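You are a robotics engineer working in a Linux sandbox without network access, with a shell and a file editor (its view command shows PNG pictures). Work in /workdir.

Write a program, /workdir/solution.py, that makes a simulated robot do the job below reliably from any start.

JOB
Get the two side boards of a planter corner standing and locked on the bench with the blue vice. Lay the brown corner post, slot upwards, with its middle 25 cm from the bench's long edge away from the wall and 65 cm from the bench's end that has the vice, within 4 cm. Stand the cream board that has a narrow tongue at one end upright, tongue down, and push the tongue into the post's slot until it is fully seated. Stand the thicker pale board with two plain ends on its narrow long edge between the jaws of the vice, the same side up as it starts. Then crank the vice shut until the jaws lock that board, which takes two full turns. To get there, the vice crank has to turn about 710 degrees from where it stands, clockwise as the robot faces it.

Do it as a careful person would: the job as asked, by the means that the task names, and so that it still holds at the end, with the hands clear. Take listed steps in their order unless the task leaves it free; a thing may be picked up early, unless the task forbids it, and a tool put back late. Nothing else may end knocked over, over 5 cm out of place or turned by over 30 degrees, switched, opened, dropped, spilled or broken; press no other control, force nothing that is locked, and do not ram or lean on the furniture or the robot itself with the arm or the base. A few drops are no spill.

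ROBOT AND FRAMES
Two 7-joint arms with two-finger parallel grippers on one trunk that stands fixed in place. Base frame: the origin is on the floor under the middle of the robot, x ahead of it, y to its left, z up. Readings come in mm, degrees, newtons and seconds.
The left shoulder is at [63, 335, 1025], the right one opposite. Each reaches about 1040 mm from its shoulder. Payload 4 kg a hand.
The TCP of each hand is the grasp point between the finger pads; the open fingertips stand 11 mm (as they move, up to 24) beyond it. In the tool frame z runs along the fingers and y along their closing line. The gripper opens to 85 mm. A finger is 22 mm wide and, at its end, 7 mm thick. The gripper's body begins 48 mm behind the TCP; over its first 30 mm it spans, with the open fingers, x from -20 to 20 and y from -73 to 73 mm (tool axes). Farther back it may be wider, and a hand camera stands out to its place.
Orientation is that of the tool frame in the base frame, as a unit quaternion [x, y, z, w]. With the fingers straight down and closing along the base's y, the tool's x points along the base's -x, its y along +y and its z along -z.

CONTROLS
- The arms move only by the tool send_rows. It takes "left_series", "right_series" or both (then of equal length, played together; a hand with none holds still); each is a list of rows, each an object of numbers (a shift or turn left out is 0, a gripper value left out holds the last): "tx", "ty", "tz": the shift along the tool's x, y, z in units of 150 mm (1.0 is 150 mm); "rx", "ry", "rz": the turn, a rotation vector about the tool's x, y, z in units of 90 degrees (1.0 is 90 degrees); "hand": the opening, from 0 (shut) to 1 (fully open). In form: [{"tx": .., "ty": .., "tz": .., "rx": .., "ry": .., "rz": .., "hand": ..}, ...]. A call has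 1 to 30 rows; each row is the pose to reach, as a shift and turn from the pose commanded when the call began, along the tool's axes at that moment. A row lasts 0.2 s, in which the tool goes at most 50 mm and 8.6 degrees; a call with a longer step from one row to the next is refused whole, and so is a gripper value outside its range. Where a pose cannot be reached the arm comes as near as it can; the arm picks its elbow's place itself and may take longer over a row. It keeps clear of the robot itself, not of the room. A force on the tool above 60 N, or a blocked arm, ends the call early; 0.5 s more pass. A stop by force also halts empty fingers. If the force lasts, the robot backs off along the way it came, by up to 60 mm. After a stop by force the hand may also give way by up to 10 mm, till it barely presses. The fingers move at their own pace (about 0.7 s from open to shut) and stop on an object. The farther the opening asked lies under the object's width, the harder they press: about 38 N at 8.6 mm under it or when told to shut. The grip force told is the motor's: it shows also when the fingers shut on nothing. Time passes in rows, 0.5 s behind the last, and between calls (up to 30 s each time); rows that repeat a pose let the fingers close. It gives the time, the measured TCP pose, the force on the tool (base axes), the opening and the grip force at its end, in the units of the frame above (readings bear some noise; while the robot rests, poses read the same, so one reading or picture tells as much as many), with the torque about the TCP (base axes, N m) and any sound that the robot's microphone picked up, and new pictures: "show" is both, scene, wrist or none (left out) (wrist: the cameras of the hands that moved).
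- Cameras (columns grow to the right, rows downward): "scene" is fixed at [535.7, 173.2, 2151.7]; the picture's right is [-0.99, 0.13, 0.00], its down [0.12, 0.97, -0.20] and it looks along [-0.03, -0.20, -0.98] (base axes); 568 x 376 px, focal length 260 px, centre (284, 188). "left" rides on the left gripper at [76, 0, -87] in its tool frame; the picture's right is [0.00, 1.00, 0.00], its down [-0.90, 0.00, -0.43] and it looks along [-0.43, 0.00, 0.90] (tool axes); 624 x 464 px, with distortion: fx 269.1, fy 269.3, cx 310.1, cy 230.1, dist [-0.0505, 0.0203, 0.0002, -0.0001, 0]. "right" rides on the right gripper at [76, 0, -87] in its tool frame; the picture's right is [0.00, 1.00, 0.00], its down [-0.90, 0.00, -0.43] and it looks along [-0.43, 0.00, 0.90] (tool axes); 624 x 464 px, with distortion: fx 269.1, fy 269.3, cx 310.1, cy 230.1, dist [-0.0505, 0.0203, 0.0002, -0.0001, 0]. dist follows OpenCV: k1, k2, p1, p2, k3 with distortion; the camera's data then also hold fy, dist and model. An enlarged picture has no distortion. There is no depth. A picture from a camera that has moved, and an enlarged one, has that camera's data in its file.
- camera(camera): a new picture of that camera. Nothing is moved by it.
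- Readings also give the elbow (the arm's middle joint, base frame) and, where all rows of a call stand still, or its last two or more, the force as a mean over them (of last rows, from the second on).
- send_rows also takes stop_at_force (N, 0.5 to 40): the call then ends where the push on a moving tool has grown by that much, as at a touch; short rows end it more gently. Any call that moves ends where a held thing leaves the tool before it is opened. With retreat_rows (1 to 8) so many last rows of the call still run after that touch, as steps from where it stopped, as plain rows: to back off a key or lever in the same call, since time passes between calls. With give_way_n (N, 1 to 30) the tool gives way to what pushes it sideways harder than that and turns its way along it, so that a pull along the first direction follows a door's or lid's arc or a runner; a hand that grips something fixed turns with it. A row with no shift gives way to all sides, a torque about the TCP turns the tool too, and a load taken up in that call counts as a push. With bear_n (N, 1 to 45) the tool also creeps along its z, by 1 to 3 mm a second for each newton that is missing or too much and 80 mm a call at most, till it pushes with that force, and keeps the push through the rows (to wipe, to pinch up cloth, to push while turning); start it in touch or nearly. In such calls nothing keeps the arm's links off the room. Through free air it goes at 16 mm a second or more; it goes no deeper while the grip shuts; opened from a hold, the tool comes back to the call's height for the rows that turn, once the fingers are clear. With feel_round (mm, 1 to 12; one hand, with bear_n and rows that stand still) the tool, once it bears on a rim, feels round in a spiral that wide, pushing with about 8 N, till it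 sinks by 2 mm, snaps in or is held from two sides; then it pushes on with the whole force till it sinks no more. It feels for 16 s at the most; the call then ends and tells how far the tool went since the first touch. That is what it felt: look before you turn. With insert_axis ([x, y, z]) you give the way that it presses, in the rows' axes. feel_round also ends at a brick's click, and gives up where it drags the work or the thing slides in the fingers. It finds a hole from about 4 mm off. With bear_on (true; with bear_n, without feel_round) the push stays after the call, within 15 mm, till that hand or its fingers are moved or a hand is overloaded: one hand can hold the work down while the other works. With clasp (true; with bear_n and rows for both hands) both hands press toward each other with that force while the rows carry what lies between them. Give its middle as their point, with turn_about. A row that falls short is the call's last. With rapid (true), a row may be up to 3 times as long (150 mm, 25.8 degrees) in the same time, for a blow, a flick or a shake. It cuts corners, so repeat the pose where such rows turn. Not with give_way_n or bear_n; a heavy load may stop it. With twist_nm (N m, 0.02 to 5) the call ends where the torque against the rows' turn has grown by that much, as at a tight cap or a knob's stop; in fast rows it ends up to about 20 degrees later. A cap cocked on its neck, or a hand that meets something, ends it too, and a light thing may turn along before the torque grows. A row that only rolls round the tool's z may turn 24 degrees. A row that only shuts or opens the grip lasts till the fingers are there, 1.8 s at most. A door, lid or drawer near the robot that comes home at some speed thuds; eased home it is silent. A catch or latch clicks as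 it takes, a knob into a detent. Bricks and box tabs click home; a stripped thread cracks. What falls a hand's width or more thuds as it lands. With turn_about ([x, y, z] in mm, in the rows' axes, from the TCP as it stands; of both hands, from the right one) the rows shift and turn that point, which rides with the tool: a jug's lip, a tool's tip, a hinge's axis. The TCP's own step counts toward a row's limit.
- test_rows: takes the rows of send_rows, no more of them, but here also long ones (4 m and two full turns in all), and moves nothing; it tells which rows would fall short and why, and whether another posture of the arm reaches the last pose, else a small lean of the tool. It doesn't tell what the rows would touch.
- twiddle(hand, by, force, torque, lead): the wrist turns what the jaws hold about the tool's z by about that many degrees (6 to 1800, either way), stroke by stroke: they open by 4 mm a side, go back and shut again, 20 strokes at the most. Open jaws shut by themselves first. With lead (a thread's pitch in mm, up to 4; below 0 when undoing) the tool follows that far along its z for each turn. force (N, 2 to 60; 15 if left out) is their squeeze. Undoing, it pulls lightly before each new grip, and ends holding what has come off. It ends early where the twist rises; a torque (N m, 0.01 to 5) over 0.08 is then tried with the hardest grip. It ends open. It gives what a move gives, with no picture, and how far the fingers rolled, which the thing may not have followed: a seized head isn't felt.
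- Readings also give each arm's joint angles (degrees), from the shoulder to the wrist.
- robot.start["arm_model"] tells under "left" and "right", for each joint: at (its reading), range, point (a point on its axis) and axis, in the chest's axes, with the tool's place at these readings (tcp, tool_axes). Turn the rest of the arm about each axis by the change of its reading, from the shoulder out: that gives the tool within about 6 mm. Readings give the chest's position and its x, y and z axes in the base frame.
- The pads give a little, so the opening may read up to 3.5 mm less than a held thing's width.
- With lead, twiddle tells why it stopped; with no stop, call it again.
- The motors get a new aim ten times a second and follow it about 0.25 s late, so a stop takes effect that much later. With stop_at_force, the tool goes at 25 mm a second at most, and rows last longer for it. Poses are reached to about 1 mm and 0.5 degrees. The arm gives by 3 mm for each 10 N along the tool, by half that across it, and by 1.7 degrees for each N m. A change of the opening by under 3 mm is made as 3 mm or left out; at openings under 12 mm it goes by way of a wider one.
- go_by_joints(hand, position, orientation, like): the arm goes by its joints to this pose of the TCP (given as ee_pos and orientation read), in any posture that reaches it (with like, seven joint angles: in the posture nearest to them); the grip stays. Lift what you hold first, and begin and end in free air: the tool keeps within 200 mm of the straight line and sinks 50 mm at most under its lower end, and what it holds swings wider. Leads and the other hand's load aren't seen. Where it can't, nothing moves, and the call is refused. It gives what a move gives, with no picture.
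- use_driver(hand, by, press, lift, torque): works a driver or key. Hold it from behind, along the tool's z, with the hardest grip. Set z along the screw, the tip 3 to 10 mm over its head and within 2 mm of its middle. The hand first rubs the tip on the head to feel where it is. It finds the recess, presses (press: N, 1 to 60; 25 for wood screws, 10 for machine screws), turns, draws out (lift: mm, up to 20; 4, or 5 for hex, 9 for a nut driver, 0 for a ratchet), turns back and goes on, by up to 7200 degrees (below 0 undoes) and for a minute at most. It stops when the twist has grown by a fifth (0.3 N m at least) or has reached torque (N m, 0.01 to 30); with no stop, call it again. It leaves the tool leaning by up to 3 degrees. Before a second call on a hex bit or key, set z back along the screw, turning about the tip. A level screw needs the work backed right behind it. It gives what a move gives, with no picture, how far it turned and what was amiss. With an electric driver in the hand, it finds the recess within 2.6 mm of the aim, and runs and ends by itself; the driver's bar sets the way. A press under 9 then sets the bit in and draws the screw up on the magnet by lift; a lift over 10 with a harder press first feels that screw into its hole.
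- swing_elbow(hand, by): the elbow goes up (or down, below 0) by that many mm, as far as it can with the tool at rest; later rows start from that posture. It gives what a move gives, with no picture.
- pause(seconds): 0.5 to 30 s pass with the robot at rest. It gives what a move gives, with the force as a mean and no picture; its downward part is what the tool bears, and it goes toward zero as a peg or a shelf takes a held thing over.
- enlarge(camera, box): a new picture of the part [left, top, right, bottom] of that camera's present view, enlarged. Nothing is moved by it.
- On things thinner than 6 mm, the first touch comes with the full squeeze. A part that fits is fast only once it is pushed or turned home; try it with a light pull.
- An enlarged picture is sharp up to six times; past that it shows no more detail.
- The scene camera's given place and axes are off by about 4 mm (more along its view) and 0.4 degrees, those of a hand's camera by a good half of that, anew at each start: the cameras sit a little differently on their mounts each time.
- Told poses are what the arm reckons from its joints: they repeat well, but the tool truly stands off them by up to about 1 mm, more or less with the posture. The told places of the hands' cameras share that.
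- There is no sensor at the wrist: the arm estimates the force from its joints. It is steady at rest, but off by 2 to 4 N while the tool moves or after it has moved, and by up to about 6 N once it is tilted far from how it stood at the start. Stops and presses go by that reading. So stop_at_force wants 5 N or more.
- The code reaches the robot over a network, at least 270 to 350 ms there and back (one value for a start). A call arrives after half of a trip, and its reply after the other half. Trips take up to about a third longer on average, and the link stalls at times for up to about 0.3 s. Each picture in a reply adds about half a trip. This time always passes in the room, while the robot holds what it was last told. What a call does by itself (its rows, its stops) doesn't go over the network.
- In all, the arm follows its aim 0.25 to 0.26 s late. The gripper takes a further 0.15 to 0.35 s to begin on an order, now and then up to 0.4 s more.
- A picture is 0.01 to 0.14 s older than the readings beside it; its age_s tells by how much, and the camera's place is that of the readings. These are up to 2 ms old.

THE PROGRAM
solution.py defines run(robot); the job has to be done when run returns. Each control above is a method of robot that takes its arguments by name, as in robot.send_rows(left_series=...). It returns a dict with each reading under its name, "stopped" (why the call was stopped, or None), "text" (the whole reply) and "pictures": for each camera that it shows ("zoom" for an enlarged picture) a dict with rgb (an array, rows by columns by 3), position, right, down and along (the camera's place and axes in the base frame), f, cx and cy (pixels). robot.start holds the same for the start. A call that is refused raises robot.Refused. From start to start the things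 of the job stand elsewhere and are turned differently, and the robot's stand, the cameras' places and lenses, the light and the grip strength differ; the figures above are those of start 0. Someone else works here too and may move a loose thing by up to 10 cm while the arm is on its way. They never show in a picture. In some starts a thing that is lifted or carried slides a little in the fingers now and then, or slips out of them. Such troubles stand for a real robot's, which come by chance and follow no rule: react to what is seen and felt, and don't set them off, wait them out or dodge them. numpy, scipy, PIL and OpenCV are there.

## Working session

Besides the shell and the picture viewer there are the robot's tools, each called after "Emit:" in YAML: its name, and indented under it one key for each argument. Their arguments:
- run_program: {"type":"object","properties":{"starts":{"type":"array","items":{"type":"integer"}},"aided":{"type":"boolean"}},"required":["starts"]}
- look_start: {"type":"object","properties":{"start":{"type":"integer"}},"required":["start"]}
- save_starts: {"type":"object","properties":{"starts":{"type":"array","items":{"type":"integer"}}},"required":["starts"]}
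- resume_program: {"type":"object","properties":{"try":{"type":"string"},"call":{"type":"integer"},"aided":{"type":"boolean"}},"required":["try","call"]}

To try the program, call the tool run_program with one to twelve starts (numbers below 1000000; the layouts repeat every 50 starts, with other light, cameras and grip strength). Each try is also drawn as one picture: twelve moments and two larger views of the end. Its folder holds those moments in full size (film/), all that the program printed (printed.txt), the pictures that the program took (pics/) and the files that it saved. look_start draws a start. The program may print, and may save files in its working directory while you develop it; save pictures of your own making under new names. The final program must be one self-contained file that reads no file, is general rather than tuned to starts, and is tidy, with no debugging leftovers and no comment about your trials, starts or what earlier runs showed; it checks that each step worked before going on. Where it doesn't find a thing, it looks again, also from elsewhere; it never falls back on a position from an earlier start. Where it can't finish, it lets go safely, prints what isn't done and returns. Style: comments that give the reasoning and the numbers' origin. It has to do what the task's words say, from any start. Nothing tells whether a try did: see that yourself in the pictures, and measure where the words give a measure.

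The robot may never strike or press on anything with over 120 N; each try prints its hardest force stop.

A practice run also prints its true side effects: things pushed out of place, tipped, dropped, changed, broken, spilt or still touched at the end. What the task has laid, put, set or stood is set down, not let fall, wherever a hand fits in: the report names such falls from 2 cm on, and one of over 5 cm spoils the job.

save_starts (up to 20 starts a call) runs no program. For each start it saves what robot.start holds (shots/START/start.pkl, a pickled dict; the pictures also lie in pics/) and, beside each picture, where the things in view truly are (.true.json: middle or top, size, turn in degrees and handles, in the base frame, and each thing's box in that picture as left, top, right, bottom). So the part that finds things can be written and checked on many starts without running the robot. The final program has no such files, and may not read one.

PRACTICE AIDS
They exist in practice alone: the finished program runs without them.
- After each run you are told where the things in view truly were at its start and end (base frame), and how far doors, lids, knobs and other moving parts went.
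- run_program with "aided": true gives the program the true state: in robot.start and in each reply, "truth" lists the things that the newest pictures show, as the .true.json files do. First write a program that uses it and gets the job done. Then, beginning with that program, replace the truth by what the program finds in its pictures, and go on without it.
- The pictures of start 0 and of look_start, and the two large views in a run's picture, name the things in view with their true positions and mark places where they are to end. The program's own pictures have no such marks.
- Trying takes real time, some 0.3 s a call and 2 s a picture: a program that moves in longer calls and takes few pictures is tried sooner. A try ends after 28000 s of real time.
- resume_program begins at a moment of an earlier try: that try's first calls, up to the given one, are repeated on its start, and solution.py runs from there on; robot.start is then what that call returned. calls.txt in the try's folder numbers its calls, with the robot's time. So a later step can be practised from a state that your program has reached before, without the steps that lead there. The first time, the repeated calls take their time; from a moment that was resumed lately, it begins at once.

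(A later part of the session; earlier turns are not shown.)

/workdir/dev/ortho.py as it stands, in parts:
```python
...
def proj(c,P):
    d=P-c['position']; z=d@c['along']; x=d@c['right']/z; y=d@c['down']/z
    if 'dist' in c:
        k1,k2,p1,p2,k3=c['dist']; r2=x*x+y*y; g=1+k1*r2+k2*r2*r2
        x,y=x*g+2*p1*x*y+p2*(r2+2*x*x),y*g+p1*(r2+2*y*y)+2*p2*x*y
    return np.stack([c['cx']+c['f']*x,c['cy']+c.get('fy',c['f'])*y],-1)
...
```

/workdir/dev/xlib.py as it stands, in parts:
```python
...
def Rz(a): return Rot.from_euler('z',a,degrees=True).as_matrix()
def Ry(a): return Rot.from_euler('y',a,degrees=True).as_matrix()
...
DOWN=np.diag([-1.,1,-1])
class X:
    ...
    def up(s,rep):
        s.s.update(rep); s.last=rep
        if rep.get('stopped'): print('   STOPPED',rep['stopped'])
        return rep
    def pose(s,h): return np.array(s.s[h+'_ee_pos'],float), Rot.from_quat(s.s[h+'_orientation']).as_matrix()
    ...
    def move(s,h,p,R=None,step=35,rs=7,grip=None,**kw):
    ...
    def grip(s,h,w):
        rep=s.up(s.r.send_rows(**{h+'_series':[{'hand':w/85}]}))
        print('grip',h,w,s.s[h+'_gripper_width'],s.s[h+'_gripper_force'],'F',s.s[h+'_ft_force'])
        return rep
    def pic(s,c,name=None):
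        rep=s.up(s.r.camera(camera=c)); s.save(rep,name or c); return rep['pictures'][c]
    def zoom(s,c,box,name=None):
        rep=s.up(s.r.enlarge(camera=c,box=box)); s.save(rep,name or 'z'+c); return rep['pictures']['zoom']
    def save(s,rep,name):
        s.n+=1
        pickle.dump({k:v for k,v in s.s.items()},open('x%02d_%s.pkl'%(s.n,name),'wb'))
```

View /workdir/view/a.png

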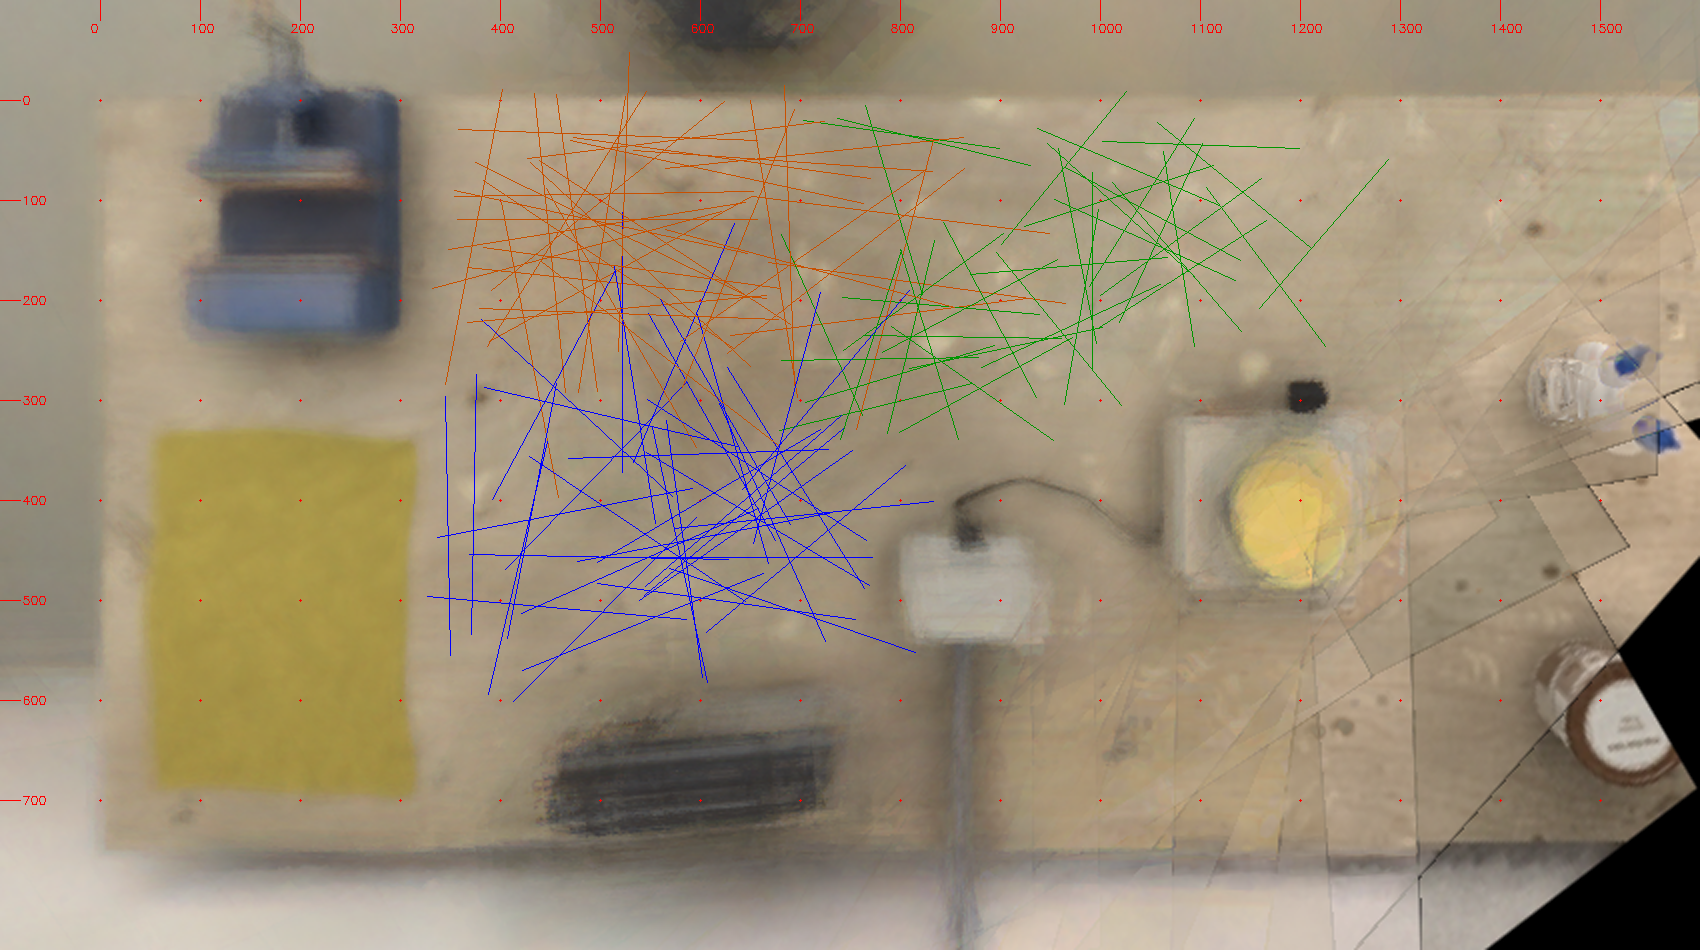

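```bash
cd /workdir; cat >> dev/xlib.py <<'E'
class Kin:
    def __init__(s,start,h):
        m=start['arm_model'][h]; C=np.array(start['chest axes'],float).T; o=np.array(start['chest position'],float)
        s.q0=np.array(m['at']); s.rng=np.array(m['range']); s.pt=np.array(m['point'])@C.T+o; s.ax=np.array(m['axis'])@C.T
        s.ax/=np.linalg.norm(s.ax,axis=1)[:,None]
        s.p=C@np.array(m['tcp'])+o; s.R=C@np.array(m['tool_axes']).T
    def fk(s,q):
        R=np.eye(3); t=np.zeros(3); P=[];A=[]
        Rs=Rot.from_rotvec(s.ax*np.radians(np.array(q)-s.q0)[:,None]).as_matrix()
        for i in range(7):
            P.append(R@s.pt[i]+t); A.append(R@s.ax[i])
            t=t+R@(s.pt[i]-Rs[i]@s.pt[i]); R=R@Rs[i]
        return R@s.p+t,R@s.R,np.array(P),np.array(A)
    def ik(s,p,R,q,it=60):
        q=np.array(q,float)
        for k in range(it):
            p1,R1,P,A=s.fk(q)
            e=np.r_[(p-p1)/300,Rot.from_matrix(R@R1.T).as_rotvec()]
            if np.linalg.norm(e)<1e-3: break
            J=np.vstack([np.cross(A,p1-P).T/300,A.T])
            dq=J.T@np.linalg.solve(J@J.T+1e-3*np.eye(6),e)
            dq*=min(1,.3/np.abs(dq).max())
            q=np.clip(q+np.degrees(dq),s.rng[:,0]+1,s.rng[:,1]-1)
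        return q,np.linalg.norm(e)
    def best(s,p,R):
        out=[]
        for j7 in(-120,0,120):
            for j6 in (90,-60):
                q,e=s.ik(np.array(p,float),R,[0,30,0,70,0,j6,j7])
                if e<2e-3: out.append((abs(q[2])+.5*abs(q[4])+.1*abs(q[6]),q))
        return min(out,key=lambda a:a[0])[1] if out else None
def jump(x,h,p,R):
    q=Kin(x.r.start,h).best(p,R)
    if q is None: print('no ik',p); return
    try:
        x.up(x.r.go_by_joints(hand=h,position=list(map(float,p)),orientation=Rot.from_matrix(R).as_quat().tolist(),like=q.tolist()))
    except x.r.Refused as e: print('refused',e); return
    p1,R1=x.pose(h)
    print('jump',h,p,np.round(p1-p,1),'like',np.round(q),'got',x.s[h+'_joint angles'],'t',x.s['time_s'])
E
cat > dev/e2.py <<'E'
def run(robot):
    x=X(robot)
    U=Rz(180)@DOWN
    jump(x,'left',[450,330,1200],U)
    print(x.last['text'])
    x.move('left',[640,330,1060],U@Ry(75)); x.pic('left')
    x.move('left',[700,150,1020],Rz(50)@U@Ry(80)); x.pic('left')
    x.move('left',[640,620,1050],Rz(-30)@U@Ry(80)); x.pic('left')
    x.move('left',[700,50,1050],Rz(0)@U@Ry(80)); x.pic('left')
    x.move('left',[450,330,1200],U)
    x.move('left',[400,400,1200],U)
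    jump(x,'right',[400,-250,1200],U)
    x.move('right',[560,-280,1080],U@Ry(20)); x.pic('right')
    x.zoom('scene',[270,120,340,166])
    x.move('right',[590,-100,1030],Rz(-90)@U@Ry(60)); x.pic('right')
    x.move('right',[400,-100,1030],Rz(-90)@U@Ry(60)); x.pic('right')
    x.move('right',[500,-100,1200],Rz(-90)@U@Ry(0))
    x.move('right',[400,-250,1200],U)
    print(robot.test_rows(right_series=[{'tx':1},{'tx':3},{'tx':6}]))
E
cat dev/xlib.py dev/e2.py > solution.py; python3 -c "
exec(open('dev/xlib.py').read())
d=pickle.load(open('shots/0/start.pkl','rb'));print((Rz(180)@DOWN@Ry(75))[:,2]);k=Kin(d,'left');print(k.fk([-14.0, 70.3, -115.6, 78.6, 73.5, 117.6, 175.3])[0],k.best([450,330,1200],Rz(180)@DOWN))"
```

```text
[ 9.65925826e-01 -1.18291797e-16 -2.58819045e-01]
[ 516.33304452  174.11746947 1014.07674069] [-3.75844050e-01  1.15111769e+01 -1.79309512e-01  6.51522142e+01
  4.01394058e-02  1.03330656e+02  1.82467352e-01]
```

Emit:
run_program:
  starts: [0]
  aided: true

```text
start 0: the program ran to its end; ended at 58 s after 22 calls; force stops 0; side effects: none; picture: runs/005_start0/film.png
truly, at the start (base frame, mm): mortised post middle [518.0, 122.0, 882.0], turned -98.0 degrees; joinery bench top top [830.0, 500.0, 850.0], turned -90.0 degrees; tenoned rail middle [686.0, 471.0, 865.0], turned 115.0 degrees; mortise top [518.0, 122.0, 875.0], turned -98.0 degrees; door rail middle [768.0, -23.0, 885.0], turned -133.0 degrees; vice jaws top [586.0, -280.0, 900.0], turned -90.0 degrees; vice crank middle [399.0, -280.0, 974.0], turned to 0.0 degrees (shut 0.0, open 1800.0); vice jaw middle [536.0, -280.0, 930.0], slid to 0.0 (shut 0.0, open 50.0)
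truly, at the end (base frame, mm): mortised post middle [518.0, 122.0, 882.0], turned -98.0 degrees; joinery bench top top [830.0, 500.0, 850.0], turned -90.0 degrees; tenoned rail middle [686.0, 471.0, 865.0], turned 115.0 degrees; mortise top [518.0, 122.0, 875.0], turned -98.0 degrees; door rail middle [768.0, -23.0, 885.0], turned -133.0 degrees; vice jaws top [586.0, -280.0, 900.0], turned -90.0 degrees; vice crank middle [399.0, -280.0, 974.0], turned to 0.0 degrees (shut 0.0, open 1800.0); vice jaw middle [536.0, -280.0, 930.0], slid to 0.0 (shut 0.0, open 50.0)
truly, parts that move: vice crank turns from 0 (shut) to 1800 (open) degrees: 0 at the start, 0 to 0 on the way, 0 at the end; vice jaw slides from 0 (shut) to 50 (open) mm: 0 at the start, 0 to 0 on the way, 0 at the end; wax warmer switch turns from 0 (shut) to 90 (open) degrees: 0 at the start, 0 to 0 on the way, 0 at the end; radio volume knob turns from 0 (shut) to 270 (open) degrees: 0 at the start, 0 to 0 on the way, 0 at the end; radio tuning knob turns from 0 (shut) to 270 (open) degrees: 0 at the start, 0 to 0 on the way, 0 at the end; disc drawer slides from 0 (shut) to 359 (open) mm: 0 at the start, 0 to 0 on the way, 0 at the end
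 w 85.3 0.1 q [-64.5, 15.5, -73.4, 70.8, -164.7, -104.2, 175.5] t 31.9
jump right [400, -250, 1200] [ 0.1 -0.4 -0.3] like [ 10.   6.  -4.  72.   0. 102. -13.] got [10.1, 5.8, -3.2, 72.1, 0.2, 102.1, -13.3] t 41.1
move right [ 560. -280. 1080.] err [ 0.  -0.3  0.2] 0.40 F [-1.6, 0.4, -0.9] T [-0.17, -0.27, -0.02] w 85.3 0.1 q [6.4, 12.5, -0.9, 89.2, 3.3, 58.8, -8.7] t 43.1
move right [ 590. -100. 1030.] err [-2.8 -5.7  3.2] 5.13 F [2.6, -1.2, -4.3] T [-0.55, 0.04, -0.31] w 85.3 0.1 q [51.8, 68.4, 46.6, 23.8, 13.9, 117.5, -102.9] t 48.1
move right [ 400. -100. 1030.] err [-0.8 -0.2  0.8] 0.24 F [3.4, 0.9, -1.6] T [-0.41, 0.32, -0.42] w 85.3 0.1 q [76.9, 53.7, 47.8, 66.2, 12.6, 108.4, -120.6] t 50.6
move right [ 500. -100. 1200.] err [ 1.8  0.1 -0.6] 0.40 F [-1.6, -0.8, -1.3] T [0.21, -0.27, -0.12] w 85.3 0.1 q [42.5, 31.4, 40.2, 39.1, -21.6, 114.6, -106.1] t 53.7
move right [ 400. -250. 1200.] err [-0.2 -0.1 -0.9] 0.34 F [0.4, -0.9, -0.6] T [0.17, 0.06, 0.04] w 85.3 0.1 q [35.8, 5.3, 26.5, 73.2, -2.6, 101.9, -9.7] t 57.2
{'stopped': None, 'text': 'right hand would fall short: row 2, 3 (row 2: joint 6 at its end (1 is at the shoulder); short by 261.0 mm and 1.0 degrees; no clear posture reaches the last pose from here)', 'right hand would fall short': 'row 2, 3 (row 2: joint 6 at its end (1 is at the shoulder); short by 261.0 mm and 1.0 degrees; no clear posture reaches the last pose from here)', 'truth': [{'name': 'mortised post', 'centre': [518.0, 122.0, 882.0], 'size': [300.0, 80.0, 65.0], 'yaw': -98.0, 'tilt': 0, 'foot_top_z': [850.0, 915.0]}, {'name': 'joinery bench top', 'top': [830.0, 500.0, 850.0], 'size': [1940.0, 690.0], 'yaw': -90.0}, {'name': 'tenoned rail', 'centre': [686.0, 471.0, 865.0], 'size': [198.0, 56.0, 30.0], 'yaw': 115.0, 'tilt': 0, 'foot_top_z': [850.0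, 880.0]}, {'name': 'mortise', 'top': [518.0, 122.0, 875.0], 'size': [40.0, 20.0], 'yaw': -98.0}, {'name': 'door rail', 'centre': [768.0, -23.0, 885.0], 'size': [260.0, 45.0, 70.0], 'yaw': -133.0, 'tilt': 0, 'foot_top_z': [850.0, 920.0]}, {'name': 'vice jaws', 'top': [586.0, -280.0, 900.0], 'size': [150.0, 60.0], 'yaw': -90.0}, {'name': 'vice crank', 'centre': [399.0, -280.0, 974.0], 'handles': [[360.0, -280.0, 1008.0]], 'moves': 'turns', 'axis': [1.0, 0.0, 0.0], 'pivot': [440.0, -280.0, 925.0], 'now': 0.0, 'shut_open': [0.0, 1800.0]}, {'name': 'vice jaw', 'centre': [536.0, -280.0, 930.0], 'moves': 'slides', 'axis': [1.0, 0.0, 0.0], 'now': 0.0, 'shut_open': [0.0, 50.0]}], 'pictures': {}}
```

```bash
cd /workdir; cat > dev/sheet.py <<'E'
import sys,glob
from PIL import Image,ImageDraw
def sheet(fs,cols=3,out='/workdir/view/a.png',sc=1.0):
    w,h=int(624*sc),int(464*sc)
    im=Image.new('RGB',(w*cols,h*((len(fs)+cols-1)//cols)))
    for i,f in enumerate(fs):
        a=Image.open(f); a.thumbnail((w,h)); ImageDraw.Draw(a).text((3,3),f.split('/')[-1],fill=(255,0,0)); im.paste(a,(w*(i%cols),h*(i//cols)))
    im.save(out)
if __name__=='__main__':
    d=sys.argv[1]
    if d=='last': d=sorted(glob.glob('/workdir/runs/*'))[-1]
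    fs=sorted(f for f in glob.glob(d+'/pics/*.png') if '000_' not in f)
    if len(sys.argv)>2: fs=eval('fs[%s]'%sys.argv[2]) if ',' not in sys.argv[2] else [fs[int(i)] for i in sys.argv[2].split(',') if i]
    print([f.split('/')[-1] for f in fs])
    sheet(fs,int(sys.argv[3]) if len(sys.argv)>3 else 3,sc=float(sys.argv[4]) if len(sys.argv)>4 else 1)
E
python3 dev/sheet.py last : 3 0.85; grep -E "^jump|^\{|refused" $(ls -d runs/* | tail -1)/printed.txt | cut -c1-1500
```

```text
['004_left.png', '007_left.png', '010_left.png', '012_left.png', '020_right.png', '021_zoom.png', '024_right.png', '026_right.png']
jump left [450, 330, 1200] [-0.5 -0.1 -0.4] like [ -0.  12.  -0.  65.   0. 103.   0.] got [1.3, 11.6, 2.1, 65.2, -0.5, 103.5, 0.8] t 8.2
jump right [400, -250, 1200] [ 0.1 -0.4 -0.3] like [ 10.   6.  -4.  72.   0. 102. -13.] got [10.1, 5.8, -3.2, 72.1, 0.2, 102.1, -13.3] t 41.1
{'stopped': None, 'text': 'right hand would fall short: row 2, 3 (row 2: joint 6 at its end (1 is at the shoulder); short by 261.0 mm and 1.0 degrees; no clear posture reaches the last pose from here)', 'right hand would fall short': 'row 2, 3 (row 2: joint 6 at its end (1 is at the shoulder); short by 261.0 mm and 1.0 degrees; no clear posture reaches the last pose from here)', 'truth': [{'name': 'mortised post', 'centre': [518.0, 122.0, 882.0], 'size': [300.0, 80.0, 65.0], 'yaw': -98.0, 'tilt': 0, 'foot_top_z': [850.0, 915.0]}, {'name': 'joinery bench top', 'top': [830.0, 500.0, 850.0], 'size': [1940.0, 690.0], 'yaw': -90.0}, {'name': 'tenoned rail', 'centre': [686.0, 471.0, 865.0], 'size': [198.0, 56.0, 30.0], 'yaw': 115.0, 'tilt': 0, 'foot_top_z': [850.0, 880.0]}, {'name': 'mortise', 'top': [518.0, 122.0, 875.0], 'size': [40.0, 20.0], 'yaw': -98.0}, {'name': 'door rail', 'centre': [768.0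, -23.0, 885.0], 'size': [260.0, 45.0, 70.0], 'yaw': -133.0, 'tilt': 0, 'foot_top_z': [850.0, 920.0]}, {'name': 'vice jaws', 'top': [586.0, -280.0, 900.0], 'size': [150.0, 60.0], 'yaw': -90.0}, {'name': 'vice crank', 'centre': [399.0, -280.0, 974.0], 'handles': [[360.0, -280.0, 1008.0]], 'moves': 'turns', 'axis': [1.0, 0.0, 0.0], 'pivot': [440.0, -280.0, 925.0], 'now': 0.0, 'shut_open': [0.0, 1800.0]}, {'name': 'vice jaw', 'centre': [536.0, -280.0, 930.0], 'moves': 'slides', 'axis': [1.0, 0.0, 0.0], 'now': 0.0, 'shut_open': [0.0, 50.0]}], 'pictures': {}}
```

View /workdir/view/a.png

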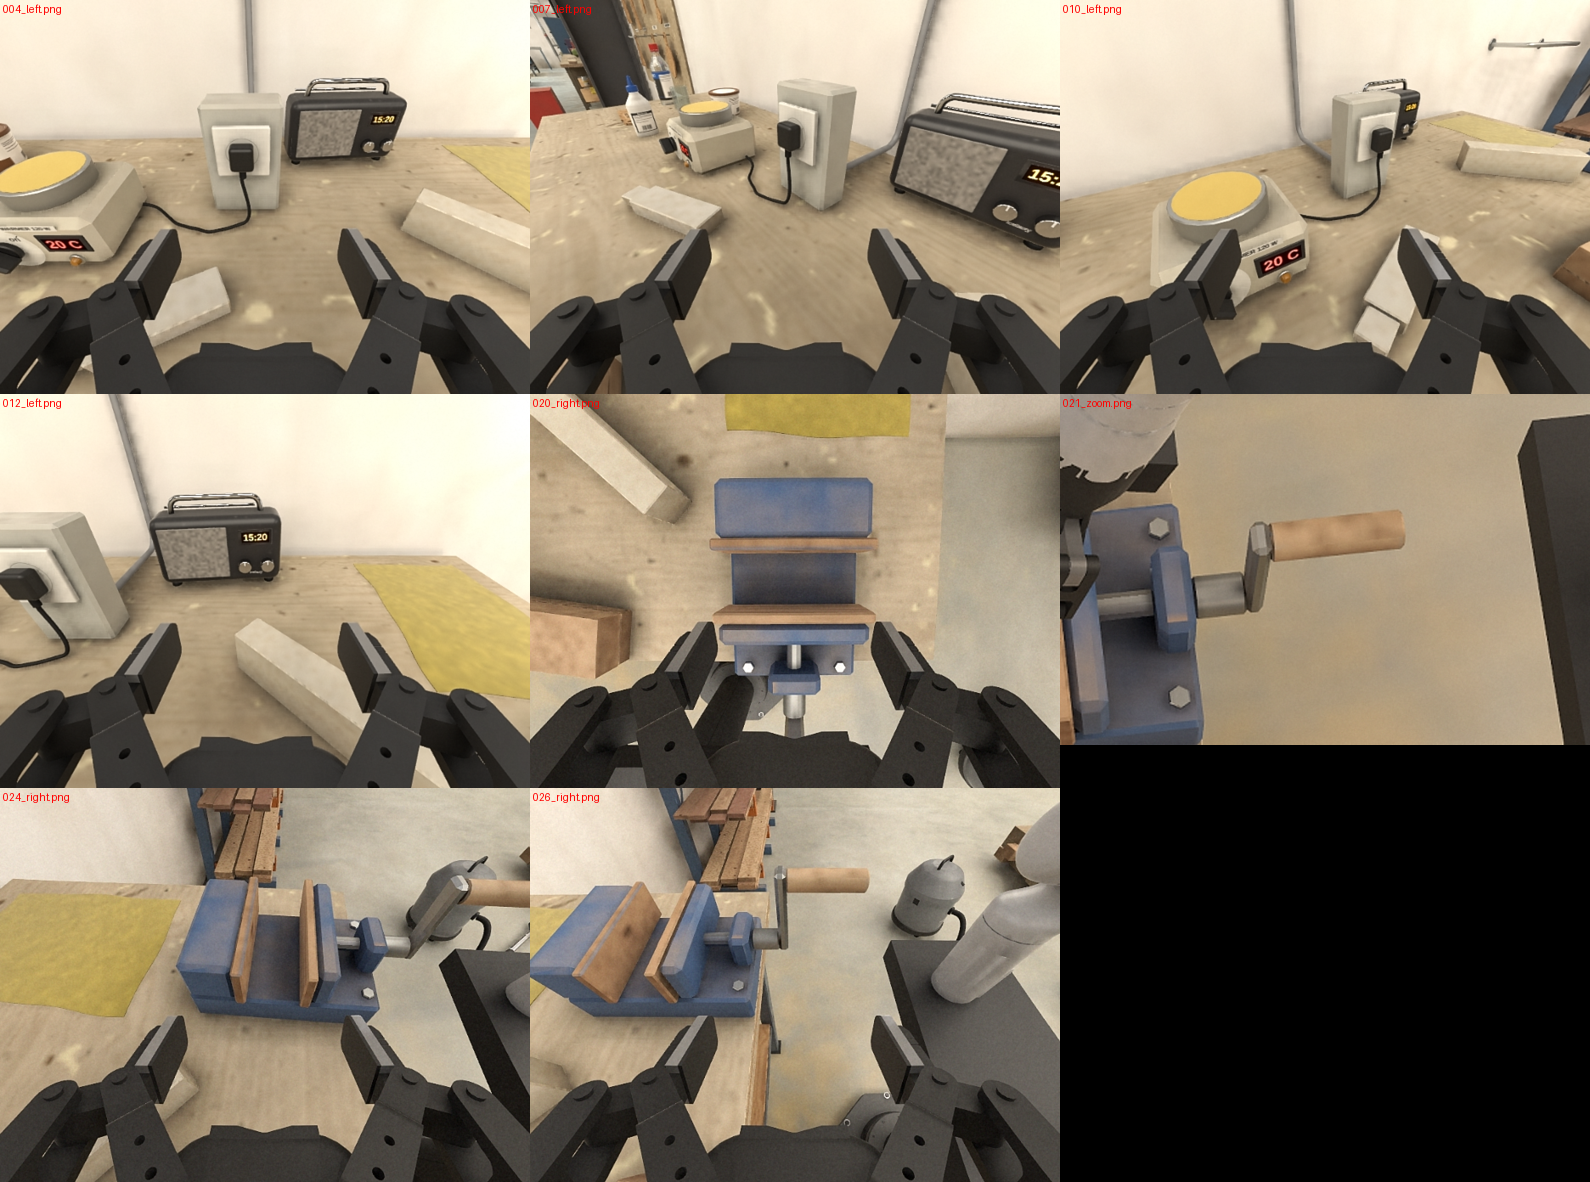

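```bash
cd /workdir; cat > dev/ov.py <<'E'
import pickle,numpy as np,cv2,sys,itertools
sys.path.insert(0,'/workdir/dev')
from ortho import proj
def load(f,c): return pickle.load(open(f,'rb'))['pictures'][c]
def ray(c,px):
    x=np.array([[px]],float)
    K=np.array([[c['f'],0,c['cx']],[0,c.get('fy',c['f']),c['cy']],[0,0,1]])
    u=cv2.undistortPoints(x,K,np.array(c.get('dist',np.zeros(5))))[0,0]
    d=u[0]*c['right']+u[1]*c['down']+c['along']; return c['position'],d/np.linalg.norm(d)
def onz(c,px,z):
    o,d=ray(c,px); return o+d*(z-o[2])/d[2]
def tri(*obs):
    A=np.zeros((3,3));b=np.zeros(3)
    for c,px in obs:
        o,d=ray(c,px);M=np.eye(3)-np.outer(d,d);A+=M;b+=M@o
    p=np.linalg.solve(A,b); return np.round(p,1),[np.round(proj(c,p)-px,1) for c,px in obs]
def draw(c,boxes,crop,k=2):
    im=cv2.resize(c['rgb'],None,fx=k,fy=k,interpolation=cv2.INTER_CUBIC)
    for b in boxes:
        V=np.array(list(itertools.product(b[0:2],b[2:4],b[4:6])),float)
        for i in range(8):
            for j in (1,2,4):
                if i&j==0:
                    q=proj(c,np.linspace(V[i],V[i|j],10))*k
                    cv2.polylines(im,[np.int32(q*16)],False,(0,255,0),1,cv2.LINE_AA,4)
    return im[crop[1]*k:crop[3]*k,crop[0]*k:crop[2]*k]
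E
cat > dev/m1.py <<'E'
from ov import *
A='/workdir/runs/004_start0/';B='/workdir/runs/005_start0/'
c1=load(A+'x02_right.pkl','right');cz=load(A+'x03_zright.pkl','zoom');c2=load(A+'x04_right.pkl','right');c3=load(A+'x05_right.pkl','right');c4=load(A+'x06_right.pkl','right');s1=load(A+'x01_zvice.pkl','zoom')
d1=load(B+'x05_right.pkl','right');d2=load(B+'x07_right.pkl','right');d3=load(B+'x08_right.pkl','right');s2=load(B+'x06_zscene.pkl','zoom')
y=-280
boxes=[(450,680,y-80,y+80,850,900),(618,626,y-85,y+85,900,960),(545,553,y-85,y+85,900,960),(628,680,y-80,y+80,900,958),(520,543,y-80,y+80,900,958),(320,400,y-11,y+11,999,1021),(400,412,y-11,y+11,915,1021),(452,476,y-25,y+25,900,950)]
ims=[draw(cz,boxes,(112,0,512,458),1),draw(d1,boxes,(185,75,435,390)),draw(d2,boxes,(195,70,624,290)),draw(d3,boxes,(0,70,420,290)),draw(s1,boxes,(60,60,520,330),1),draw(c2,boxes,(230,90,400,390))]
out=np.zeros((1100,1760,3),np.uint8)
for im,(x,y) in zip(ims,[(0,0),(400,0),(900,0),(900,445),(0,640),(500,500)]):
    h=min(im.shape[0],1100-y); out[y:y+h,x:x+im.shape[1]]=im[:h]
cv2.imwrite('/workdir/view/a.png',out[:,:,::-1])
E
cd dev; python3 m1.py
```

```text
(no output)
```

View /workdir/view/a.png

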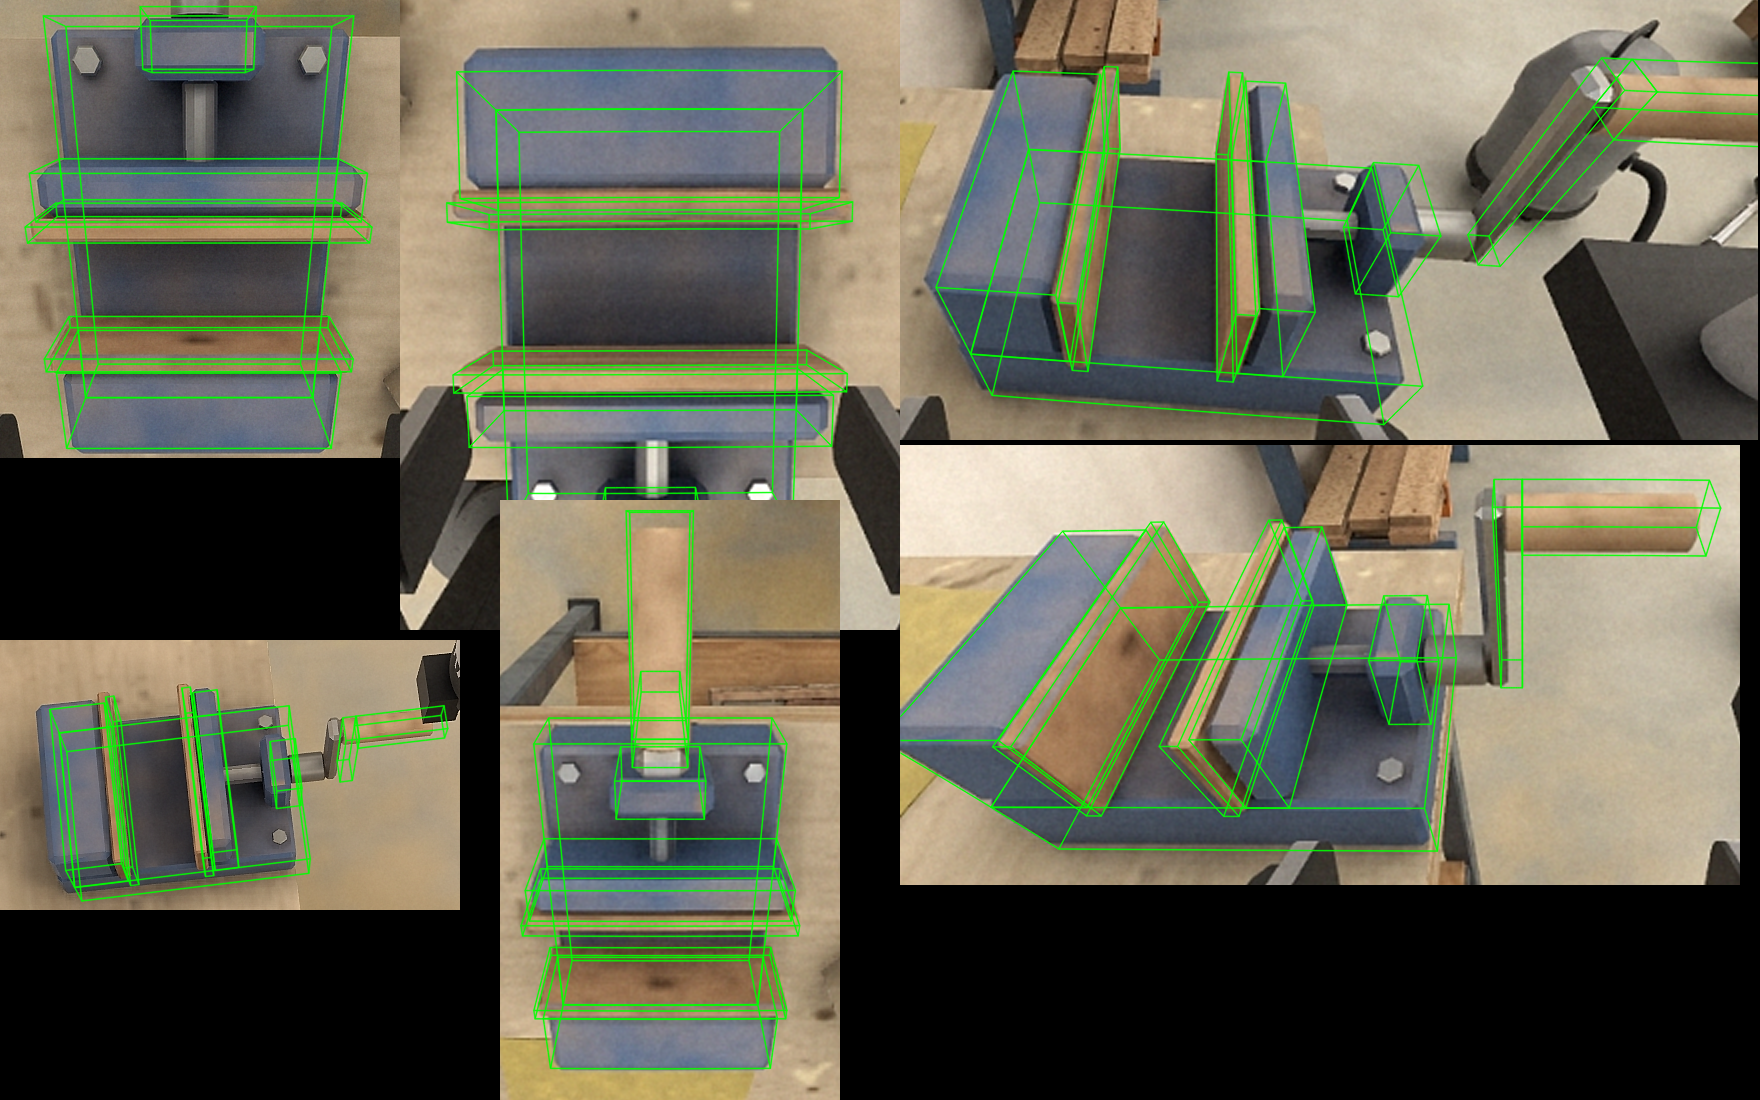

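```bash
cd /workdir; cat >> dev/xlib.py <<'E'
U=Rz(180)@DOWN
def tr(x,*names):
    for t in x.last.get('truth',[]):
        if t['name'] in names: print('     ',t['name'],t.get('centre'),t.get('yaw'),t.get('tilt'),t.get('foot_top_z'),t.get('now'))
E
cat > dev/e3.py <<'E'
def run(robot):
    x=X(robot); h='left'
    R=Rz(82)@U
    jump(x,h,[518,122,1100],R)
    x.move(h,[518,122,980],R); x.pic(h)
    x.move(h,[518,122,935],R); x.pic(h)
    x.move(h,[518,122,885],R,stop_at_force=10)
    x.grip(h,0)
    x.move(h,[518,122,905],R,step=10); tr(x,'mortised post')
    x.up(robot.pause(seconds=1)); print(x.s[h+'_ft_force']); x.pic(h)
    R=Rz(90)@U
    x.move(h,[700,165,905],R,step=20)
    x.move(h,[700,165,875],R,step=5,stop_at_force=8); print(x.last['text'][:300]); tr(x,'mortised post')
    x.grip(h,85)
    x.move(h,[700,165,1000],R); x.pic(h); tr(x,'mortised post')
    th=30; G=U@Ry(th); O=Rz(115); R=O@G
    p=np.array([686,471,875])+O@[-10,0,0]
    x.move(h,p-R[:,2]*100,R); x.pic(h)
    x.move(h,p-R[:,2]*30,R)
    x.move(h,p,R,stop_at_force=10)
    x.grip(h,0); x.pic(h)
    x.move(h,p+[0,0,40],R); x.pic(h); tr(x,'tenoned rail')
    x.move(h,[620,400,1060],R)
    O2=np.array([[0,0,-1],[0,-1,0],[-1,0,0]],float).T; R2=O2@G
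    x.move(h,[690,165,1060],R2); x.pic(h); x.zoom(h,[190,20,430,200]); tr(x,'tenoned rail','mortised post')
E
cat dev/xlib.py dev/e3.py > solution.py
```

```text
(no output)
```

Emit:
run_program:
  starts: [0]
  aided: true

```text
start 0: the program ran to its end; ended at 58 s after 27 calls; force stops 1, the hardest at 78 N; side effects: work rail is still touched; picture: runs/006_start0/film.png
truly, at the start (base frame, mm): mortised post middle [518.0, 122.0, 882.0], turned -98.0 degrees; joinery bench top top [830.0, 500.0, 850.0], turned -90.0 degrees; tenoned rail middle [686.0, 471.0, 865.0], turned 115.0 degrees; mortise top [518.0, 122.0, 875.0], turned -98.0 degrees; door rail middle [768.0, -23.0, 885.0], turned -133.0 degrees; vice jaws top [586.0, -280.0, 900.0], turned -90.0 degrees; vice crank middle [399.0, -280.0, 974.0], turned to 0.0 degrees (shut 0.0, open 1800.0); vice jaw middle [536.0, -280.0, 930.0], slid to 0.0 (shut 0.0, open 50.0)
truly, at the end (base frame, mm): mortised post middle [707.0, 122.0, 882.0], turned -109.0 degrees; joinery bench top top [830.0, 500.0, 850.0], turned -90.0 degrees; tenoned rail middle [701.0, 165.0, 1043.0], turned 149.0 degrees; door rail middle [768.0, -23.0, 885.0], turned -133.0 degrees; vice jaws top [586.0, -280.0, 900.0], turned -90.0 degrees; vice crank middle [399.0, -280.0, 974.0], turned to 0.0 degrees (shut 0.0, open 1800.0); wax warmer plug middle [878.0, 360.0, 980.0], turned -90.0 degrees; wax warmer cord middle [861.0, 429.0, 870.0]; vice jaw middle [536.0, -280.0, 930.0], slid to 0.0 (shut 0.0, open 50.0); radio volume knob middle [1045.0, 87.0, 906.0], turned to 0.0 degrees (shut 0.0, open 270.0); radio tuning knob middle [1049.0, 41.0, 906.0], turned to 0.0 degrees (shut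 0.0, open 270.0); radio middle [1092.0, 144.0, 946.0], turned -85.0 degrees
truly, parts that move: vice crank turns from 0 (shut) to 1800 (open) degrees: 0 at the start, 0 to 0 on the way, 0 at the end; vice jaw slides from 0 (shut) to 50 (open) mm: 0 at the start, 0 to 0 on the way, 0 at the end; radio volume knob turns from 0 (shut) to 270 (open) degrees: 0 at the start, 0 to 0 on the way, 0 at the end; wax warmer switch turns from 0 (shut) to 90 (open) degrees: 0 at the start, 0 to 0 on the way, 0 at the end; disc drawer slides from 0 (shut) to 359 (open) mm: 0 at the start, 0 to 0 on the way, 0 at the end; radio tuning knob turns from 0 (shut) to 270 (open) degrees: 0 at the start, 0 to 0 on the way, 0 at the end
-7.1, 84.7, 4.6, 62.9, -110.1] t 23.1
      mortised post [553.0, 92.0, 882.0] -97.0 0 [850.0, 915.0] None
[1.3, 0.6, 4.0]
move left [700. 165. 905.] err [ 2.7 -5.6 33.5] 1.91 F [-4.4, -2.7, 42.6] T [0.09, 0.03, 0.28] w 7.3 2.2 q [13.9, 54.5, -2.5, 39.6, 2.0, 84.1, -105.0] t 29.0
   STOPPED stopped in row 3 (left hand): the force on the tool changed by as much as was asked; the commanded pose now lies on the row's line, as far along as the tool got
move left [700. 165. 875.] err [ 3.6 -5.5 63.9] 2.23 F [-2.8, 1.1, 5.0] T [-0.14, -0.04, 0.15] w 0.0 1.4 q [14.2, 54.2, -2.0, 40.1, 1.8, 83.6, -105.4] t 30.4
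time_s: 30.4
left_ee_pos: [703.6, 159.5, 938.9]
left_orientation: [0.707, 0.707, 0.011, 0.016]
left_ft_force: [-2.8, 1.1, 5.0]
left_ft_torque: [-0.14, -0.04, 0.15]
left_gripper_width: 0.0
left_gripper_force: 1.4
left_joint angles: [14.2, 54.2, -2.0, 40.1, 1.8, 83.6, -105.4]
left_elbow: [391.9, 251.9
      mortised post [707.0, 122.0, 882.0] -109.0 0 [850.0, 915.0] None
grip left 85 85.3 0.1 F [0.0, 0.3, -0.3]
move left [ 700.  165. 1000.] err [-1.1  0.2 -1.6] 0.23 F [0.2, 0.6, -0.1] T [-0.05, 0.03, 0.08] w 85.3 0.1 q [14.0, 56.1, -1.5, 25.1, 1.2, 98.8, -104.6] t 34.6
      mortised post [707.0, 122.0, 882.0] -109.0 0 [850.0, 915.0] None
move left [711.4 416.6 961.6] err [ -0.2 -30.9   2.4] 5.79 F [-2.2, -1.2, -0.1] T [0.17, -0.13, -0.03] w 85.3 0.0 q [5.7, 73.4, -60.6, 1.1, 85.8, 116.2, -108.6] t 41.6
move left [696.6 448.3 901. ] err [-0.5  0.3  0.7] 0.39 F [-0.6, -0.3, 0.8] T [0.0, 0.01, 0.02] w 85.3 0.0 q [-7.2, 74.1, -61.4, 24.6, 82.4, 111.6, -124.2] t 44.0
move left [690.2 461.9 875. ] err [-0.4 -0.1 -0.7] 0.30 F [-0.4, 0.8, 2.1] T [-0.28, -0.03, 0.08] w 85.3 0.1 q [-10.9, 74.6, -61.5, 31.7, 81.2, 108.7, -128.2] t 46.0
grip left 0 55.9 37.6 F [-0.1, -0.2, 1.1]
move left [690.2 461.9 915. ] err [ 0.7 -0.1  0.1] 0.37 F [-0.2, -0.5, -1.8] T [0.19, 0.04, 0.05] w 55.9 37.4 q [-8.9, 72.8, -62.5, 25.7, 82.8, 112.3, -123.2] t 49.9
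      tenoned rail [686.0, 471.0, 906.0] 115.0 0 [891.0, 921.0] None
move left [ 620.  400. 1060.] err [-0.7 -1.  -0.2] 0.25 F [-0.7, 0.1, -2.8] T [0.16, 0.05, -0.04] w 55.9 37.7 q [-3.6, 52.2, -37.2, 36.2, 53.3, 116.2, -125.3] t 52.4
move left [ 690.  165. 1060.] err [0.8 0.6 0.7] 0.19 F [1.1, 1.1, -1.4] T [-0.19, 0.0, 0.15] w 55.9 37.0 q [57.8, 26.3, 46.7, 108.8, -26.8, -5.1, -176.6] t 56.8
      mortised post [707.0, 122.0, 882.0] -109.0 0 [850.0, 915.0] None
      tenoned rail [701.0, 165.0, 1043.0] 149.0 90 [944.0, 1142.0] None
```

```bash
cd /workdir; python3 dev/sheet.py last : 3 0.85; cat $(ls -d runs/* | tail -1)/printed.txt | cut -c1-250; tail -3 $(ls -d runs/* | tail -1)/calls.txt
```

```text
['004_left.png', '006_left.png', '013_left.png', '019_left.png', '022_left.png', '027_left.png', '029_left.png', '033_left.png', '034_zoom.png']
jump left [518, 122, 1100] [-0.1  0.4  0.2] like [  18.   27.  -11.   61.    5.   92. -110.] got [20.0, 27.1, -7.8, 61.3, 3.5, 91.9, -108.5] t 13.7
move left [518. 122. 980.] err [ 0.8 -0.4 -0.6] 0.18 F [0.2, 0.3, 0.0] T [-0.1, 0.14, 0.05] w 85.3 0.1 q [19.1, 29.8, -8.7, 79.5, 4.7, 71.0, -110.3] t 15.3
move left [518. 122. 935.] err [-0.8 -0.4  0. ] 0.29 F [-0.8, -0.4, 1.4] T [0.11, -0.08, 0.13] w 85.3 0.1 q [19.4, 31.9, -8.2, 84.5, 5.0, 63.8, -110.6] t 17.0
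   STOPPED stopped in row 2 (left hand): the force on the tool changed by as much as was asked; the commanded pose now lies on the row's line, as far along as the tool got
move left [518. 122. 885.] err [ 2.9 -1.3 38.9] 1.55 F [-0.5, -1.2, 1.5] T [0.12, -0.01, 0.07] w 85.5 0.4 q [19.7, 32.2, -7.7, 86.3, 5.2, 60.4, -110.8] t 19.5
grip left 0 0.0 29.9 F [-9.7, 3.3, 26.8]
   STOPPED stopped in row 4 (left hand): the force on the tool passed its limit at 78 N (the readings are from after the stop); the commanded pose is now the measured one
move left [518. 122. 905.] err [ 3.4 -0.9 33.9] 1.38 F [-2.1, 1.5, 4.9] T [-0.02, 0.26, 0.08] w 0.0 29.5 q [20.0, 31.4, -7.1, 84.7, 4.6, 62.9, -110.1] t 23.1
      mortised post [553.0, 92.0, 882.0] -97.0 0 [850.0, 915.0] None
[1.3, 0.6, 4.0]
move left [700. 165. 905.] err [ 2.7 -5.6 33.5] 1.91 F [-4.4, -2.7, 42.6] T [0.09, 0.03, 0.28] w 7.3 2.2 q [13.9, 54.5, -2.5, 39.6, 2.0, 84.1, -105.0] t 29.0
   STOPPED stopped in row 3 (left hand): the force on the tool changed by as much as was asked; the commanded pose now lies on the row's line, as far along as the tool got
move left [700. 165. 875.] err [ 3.6 -5.5 63.9] 2.23 F [-2.8, 1.1, 5.0] T [-0.14, -0.04, 0.15] w 0.0 1.4 q [14.2, 54.2, -2.0, 40.1, 1.8, 83.6, -105.4] t 30.4
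time_s: 30.4
left_ee_pos: [703.6, 159.5, 938.9]
left_orientation: [0.707, 0.707, 0.011, 0.016]
left_ft_force: [-2.8, 1.1, 5.0]
left_ft_torque: [-0.14, -0.04, 0.15]
left_gripper_width: 0.0
left_gripper_force: 1.4
left_joint angles: [14.2, 54.2, -2.0, 40.1, 1.8, 83.6, -105.4]
left_elbow: [391.9, 251.9
      mortised post [707.0, 122.0, 882.0] -109.0 0 [850.0, 915.0] None
grip left 85 85.3 0.1 F [0.0, 0.3, -0.3]
move left [ 700.  165. 1000.] err [-1.1  0.2 -1.6] 0.23 F [0.2, 0.6, -0.1] T [-0.05, 0.03, 0.08] w 85.3 0.1 q [14.0, 56.1, -1.5, 25.1, 1.2, 98.8, -104.6] t 34.6
      mortised post [707.0, 122.0, 882.0] -109.0 0 [850.0, 915.0] None
move left [711.4 416.6 961.6] err [ -0.2 -30.9   2.4] 5.79 F [-2.2, -1.2, -0.1] T [0.17, -0.13, -0.03] w 85.3 0.0 q [5.7, 73.4, -60.6, 1.1, 85.8, 116.2, -108.6] t 41.6
move left [696.6 448.3 901. ] err [-0.5  0.3  0.7] 0.39 F [-0.6, -0.3, 0.8] T [0.0, 0.01, 0.02] w 85.3 0.0 q [-7.2, 74.1, -61.4, 24.6, 82.4, 111.6, -124.2] t 44.0
move left [690.2 461.9 875. ] err [-0.4 -0.1 -0.7] 0.30 F [-0.4, 0.8, 2.1] T [-0.28, -0.03, 0.08] w 85.3 0.1 q [-10.9, 74.6, -61.5, 31.7, 81.2, 108.7, -128.2] t 46.0
grip left 0 55.9 37.6 F [-0.1, -0.2, 1.1]
move left [690.2 461.9 915. ] err [ 0.7 -0.1  0.1] 0.37 F [-0.2, -0.5, -1.8] T [0.19, 0.04, 0.05] w 55.9 37.4 q [-8.9, 72.8, -62.5, 25.7, 82.8, 112.3, -123.2] t 49.9
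      tenoned rail [686.0, 471.0, 906.0] 115.0 0 [891.0, 921.0] None
move left [ 620.  400. 1060.] err [-0.7 -1.  -0.2] 0.25 F [-0.7, 0.1, -2.8] T [0.16, 0.05, -0.04] w 55.9 37.7 q [-3.6, 52.2, -37.2, 36.2, 53.3, 116.2, -125.3] t 52.4
move left [ 690.  165. 1060.] err [0.8 0.6 0.7] 0.19 F [1.1, 1.1, -1.4] T [-0.19, 0.0, 0.15] w 55.9 37.0 q [57.8, 26.3, 46.7, 108.8, -26.8, -5.1, -176.6] t 56.8
      mortised post [707.0, 122.0, 882.0] -109.0 0 [850.0, 915.0] None
      tenoned rail [701.0, 165.0, 1043.0] 149.0 90 [944.0, 1142.0] None
25 56.8 s send_rows
26 57.1 s camera
27 57.7 s enlarge
```

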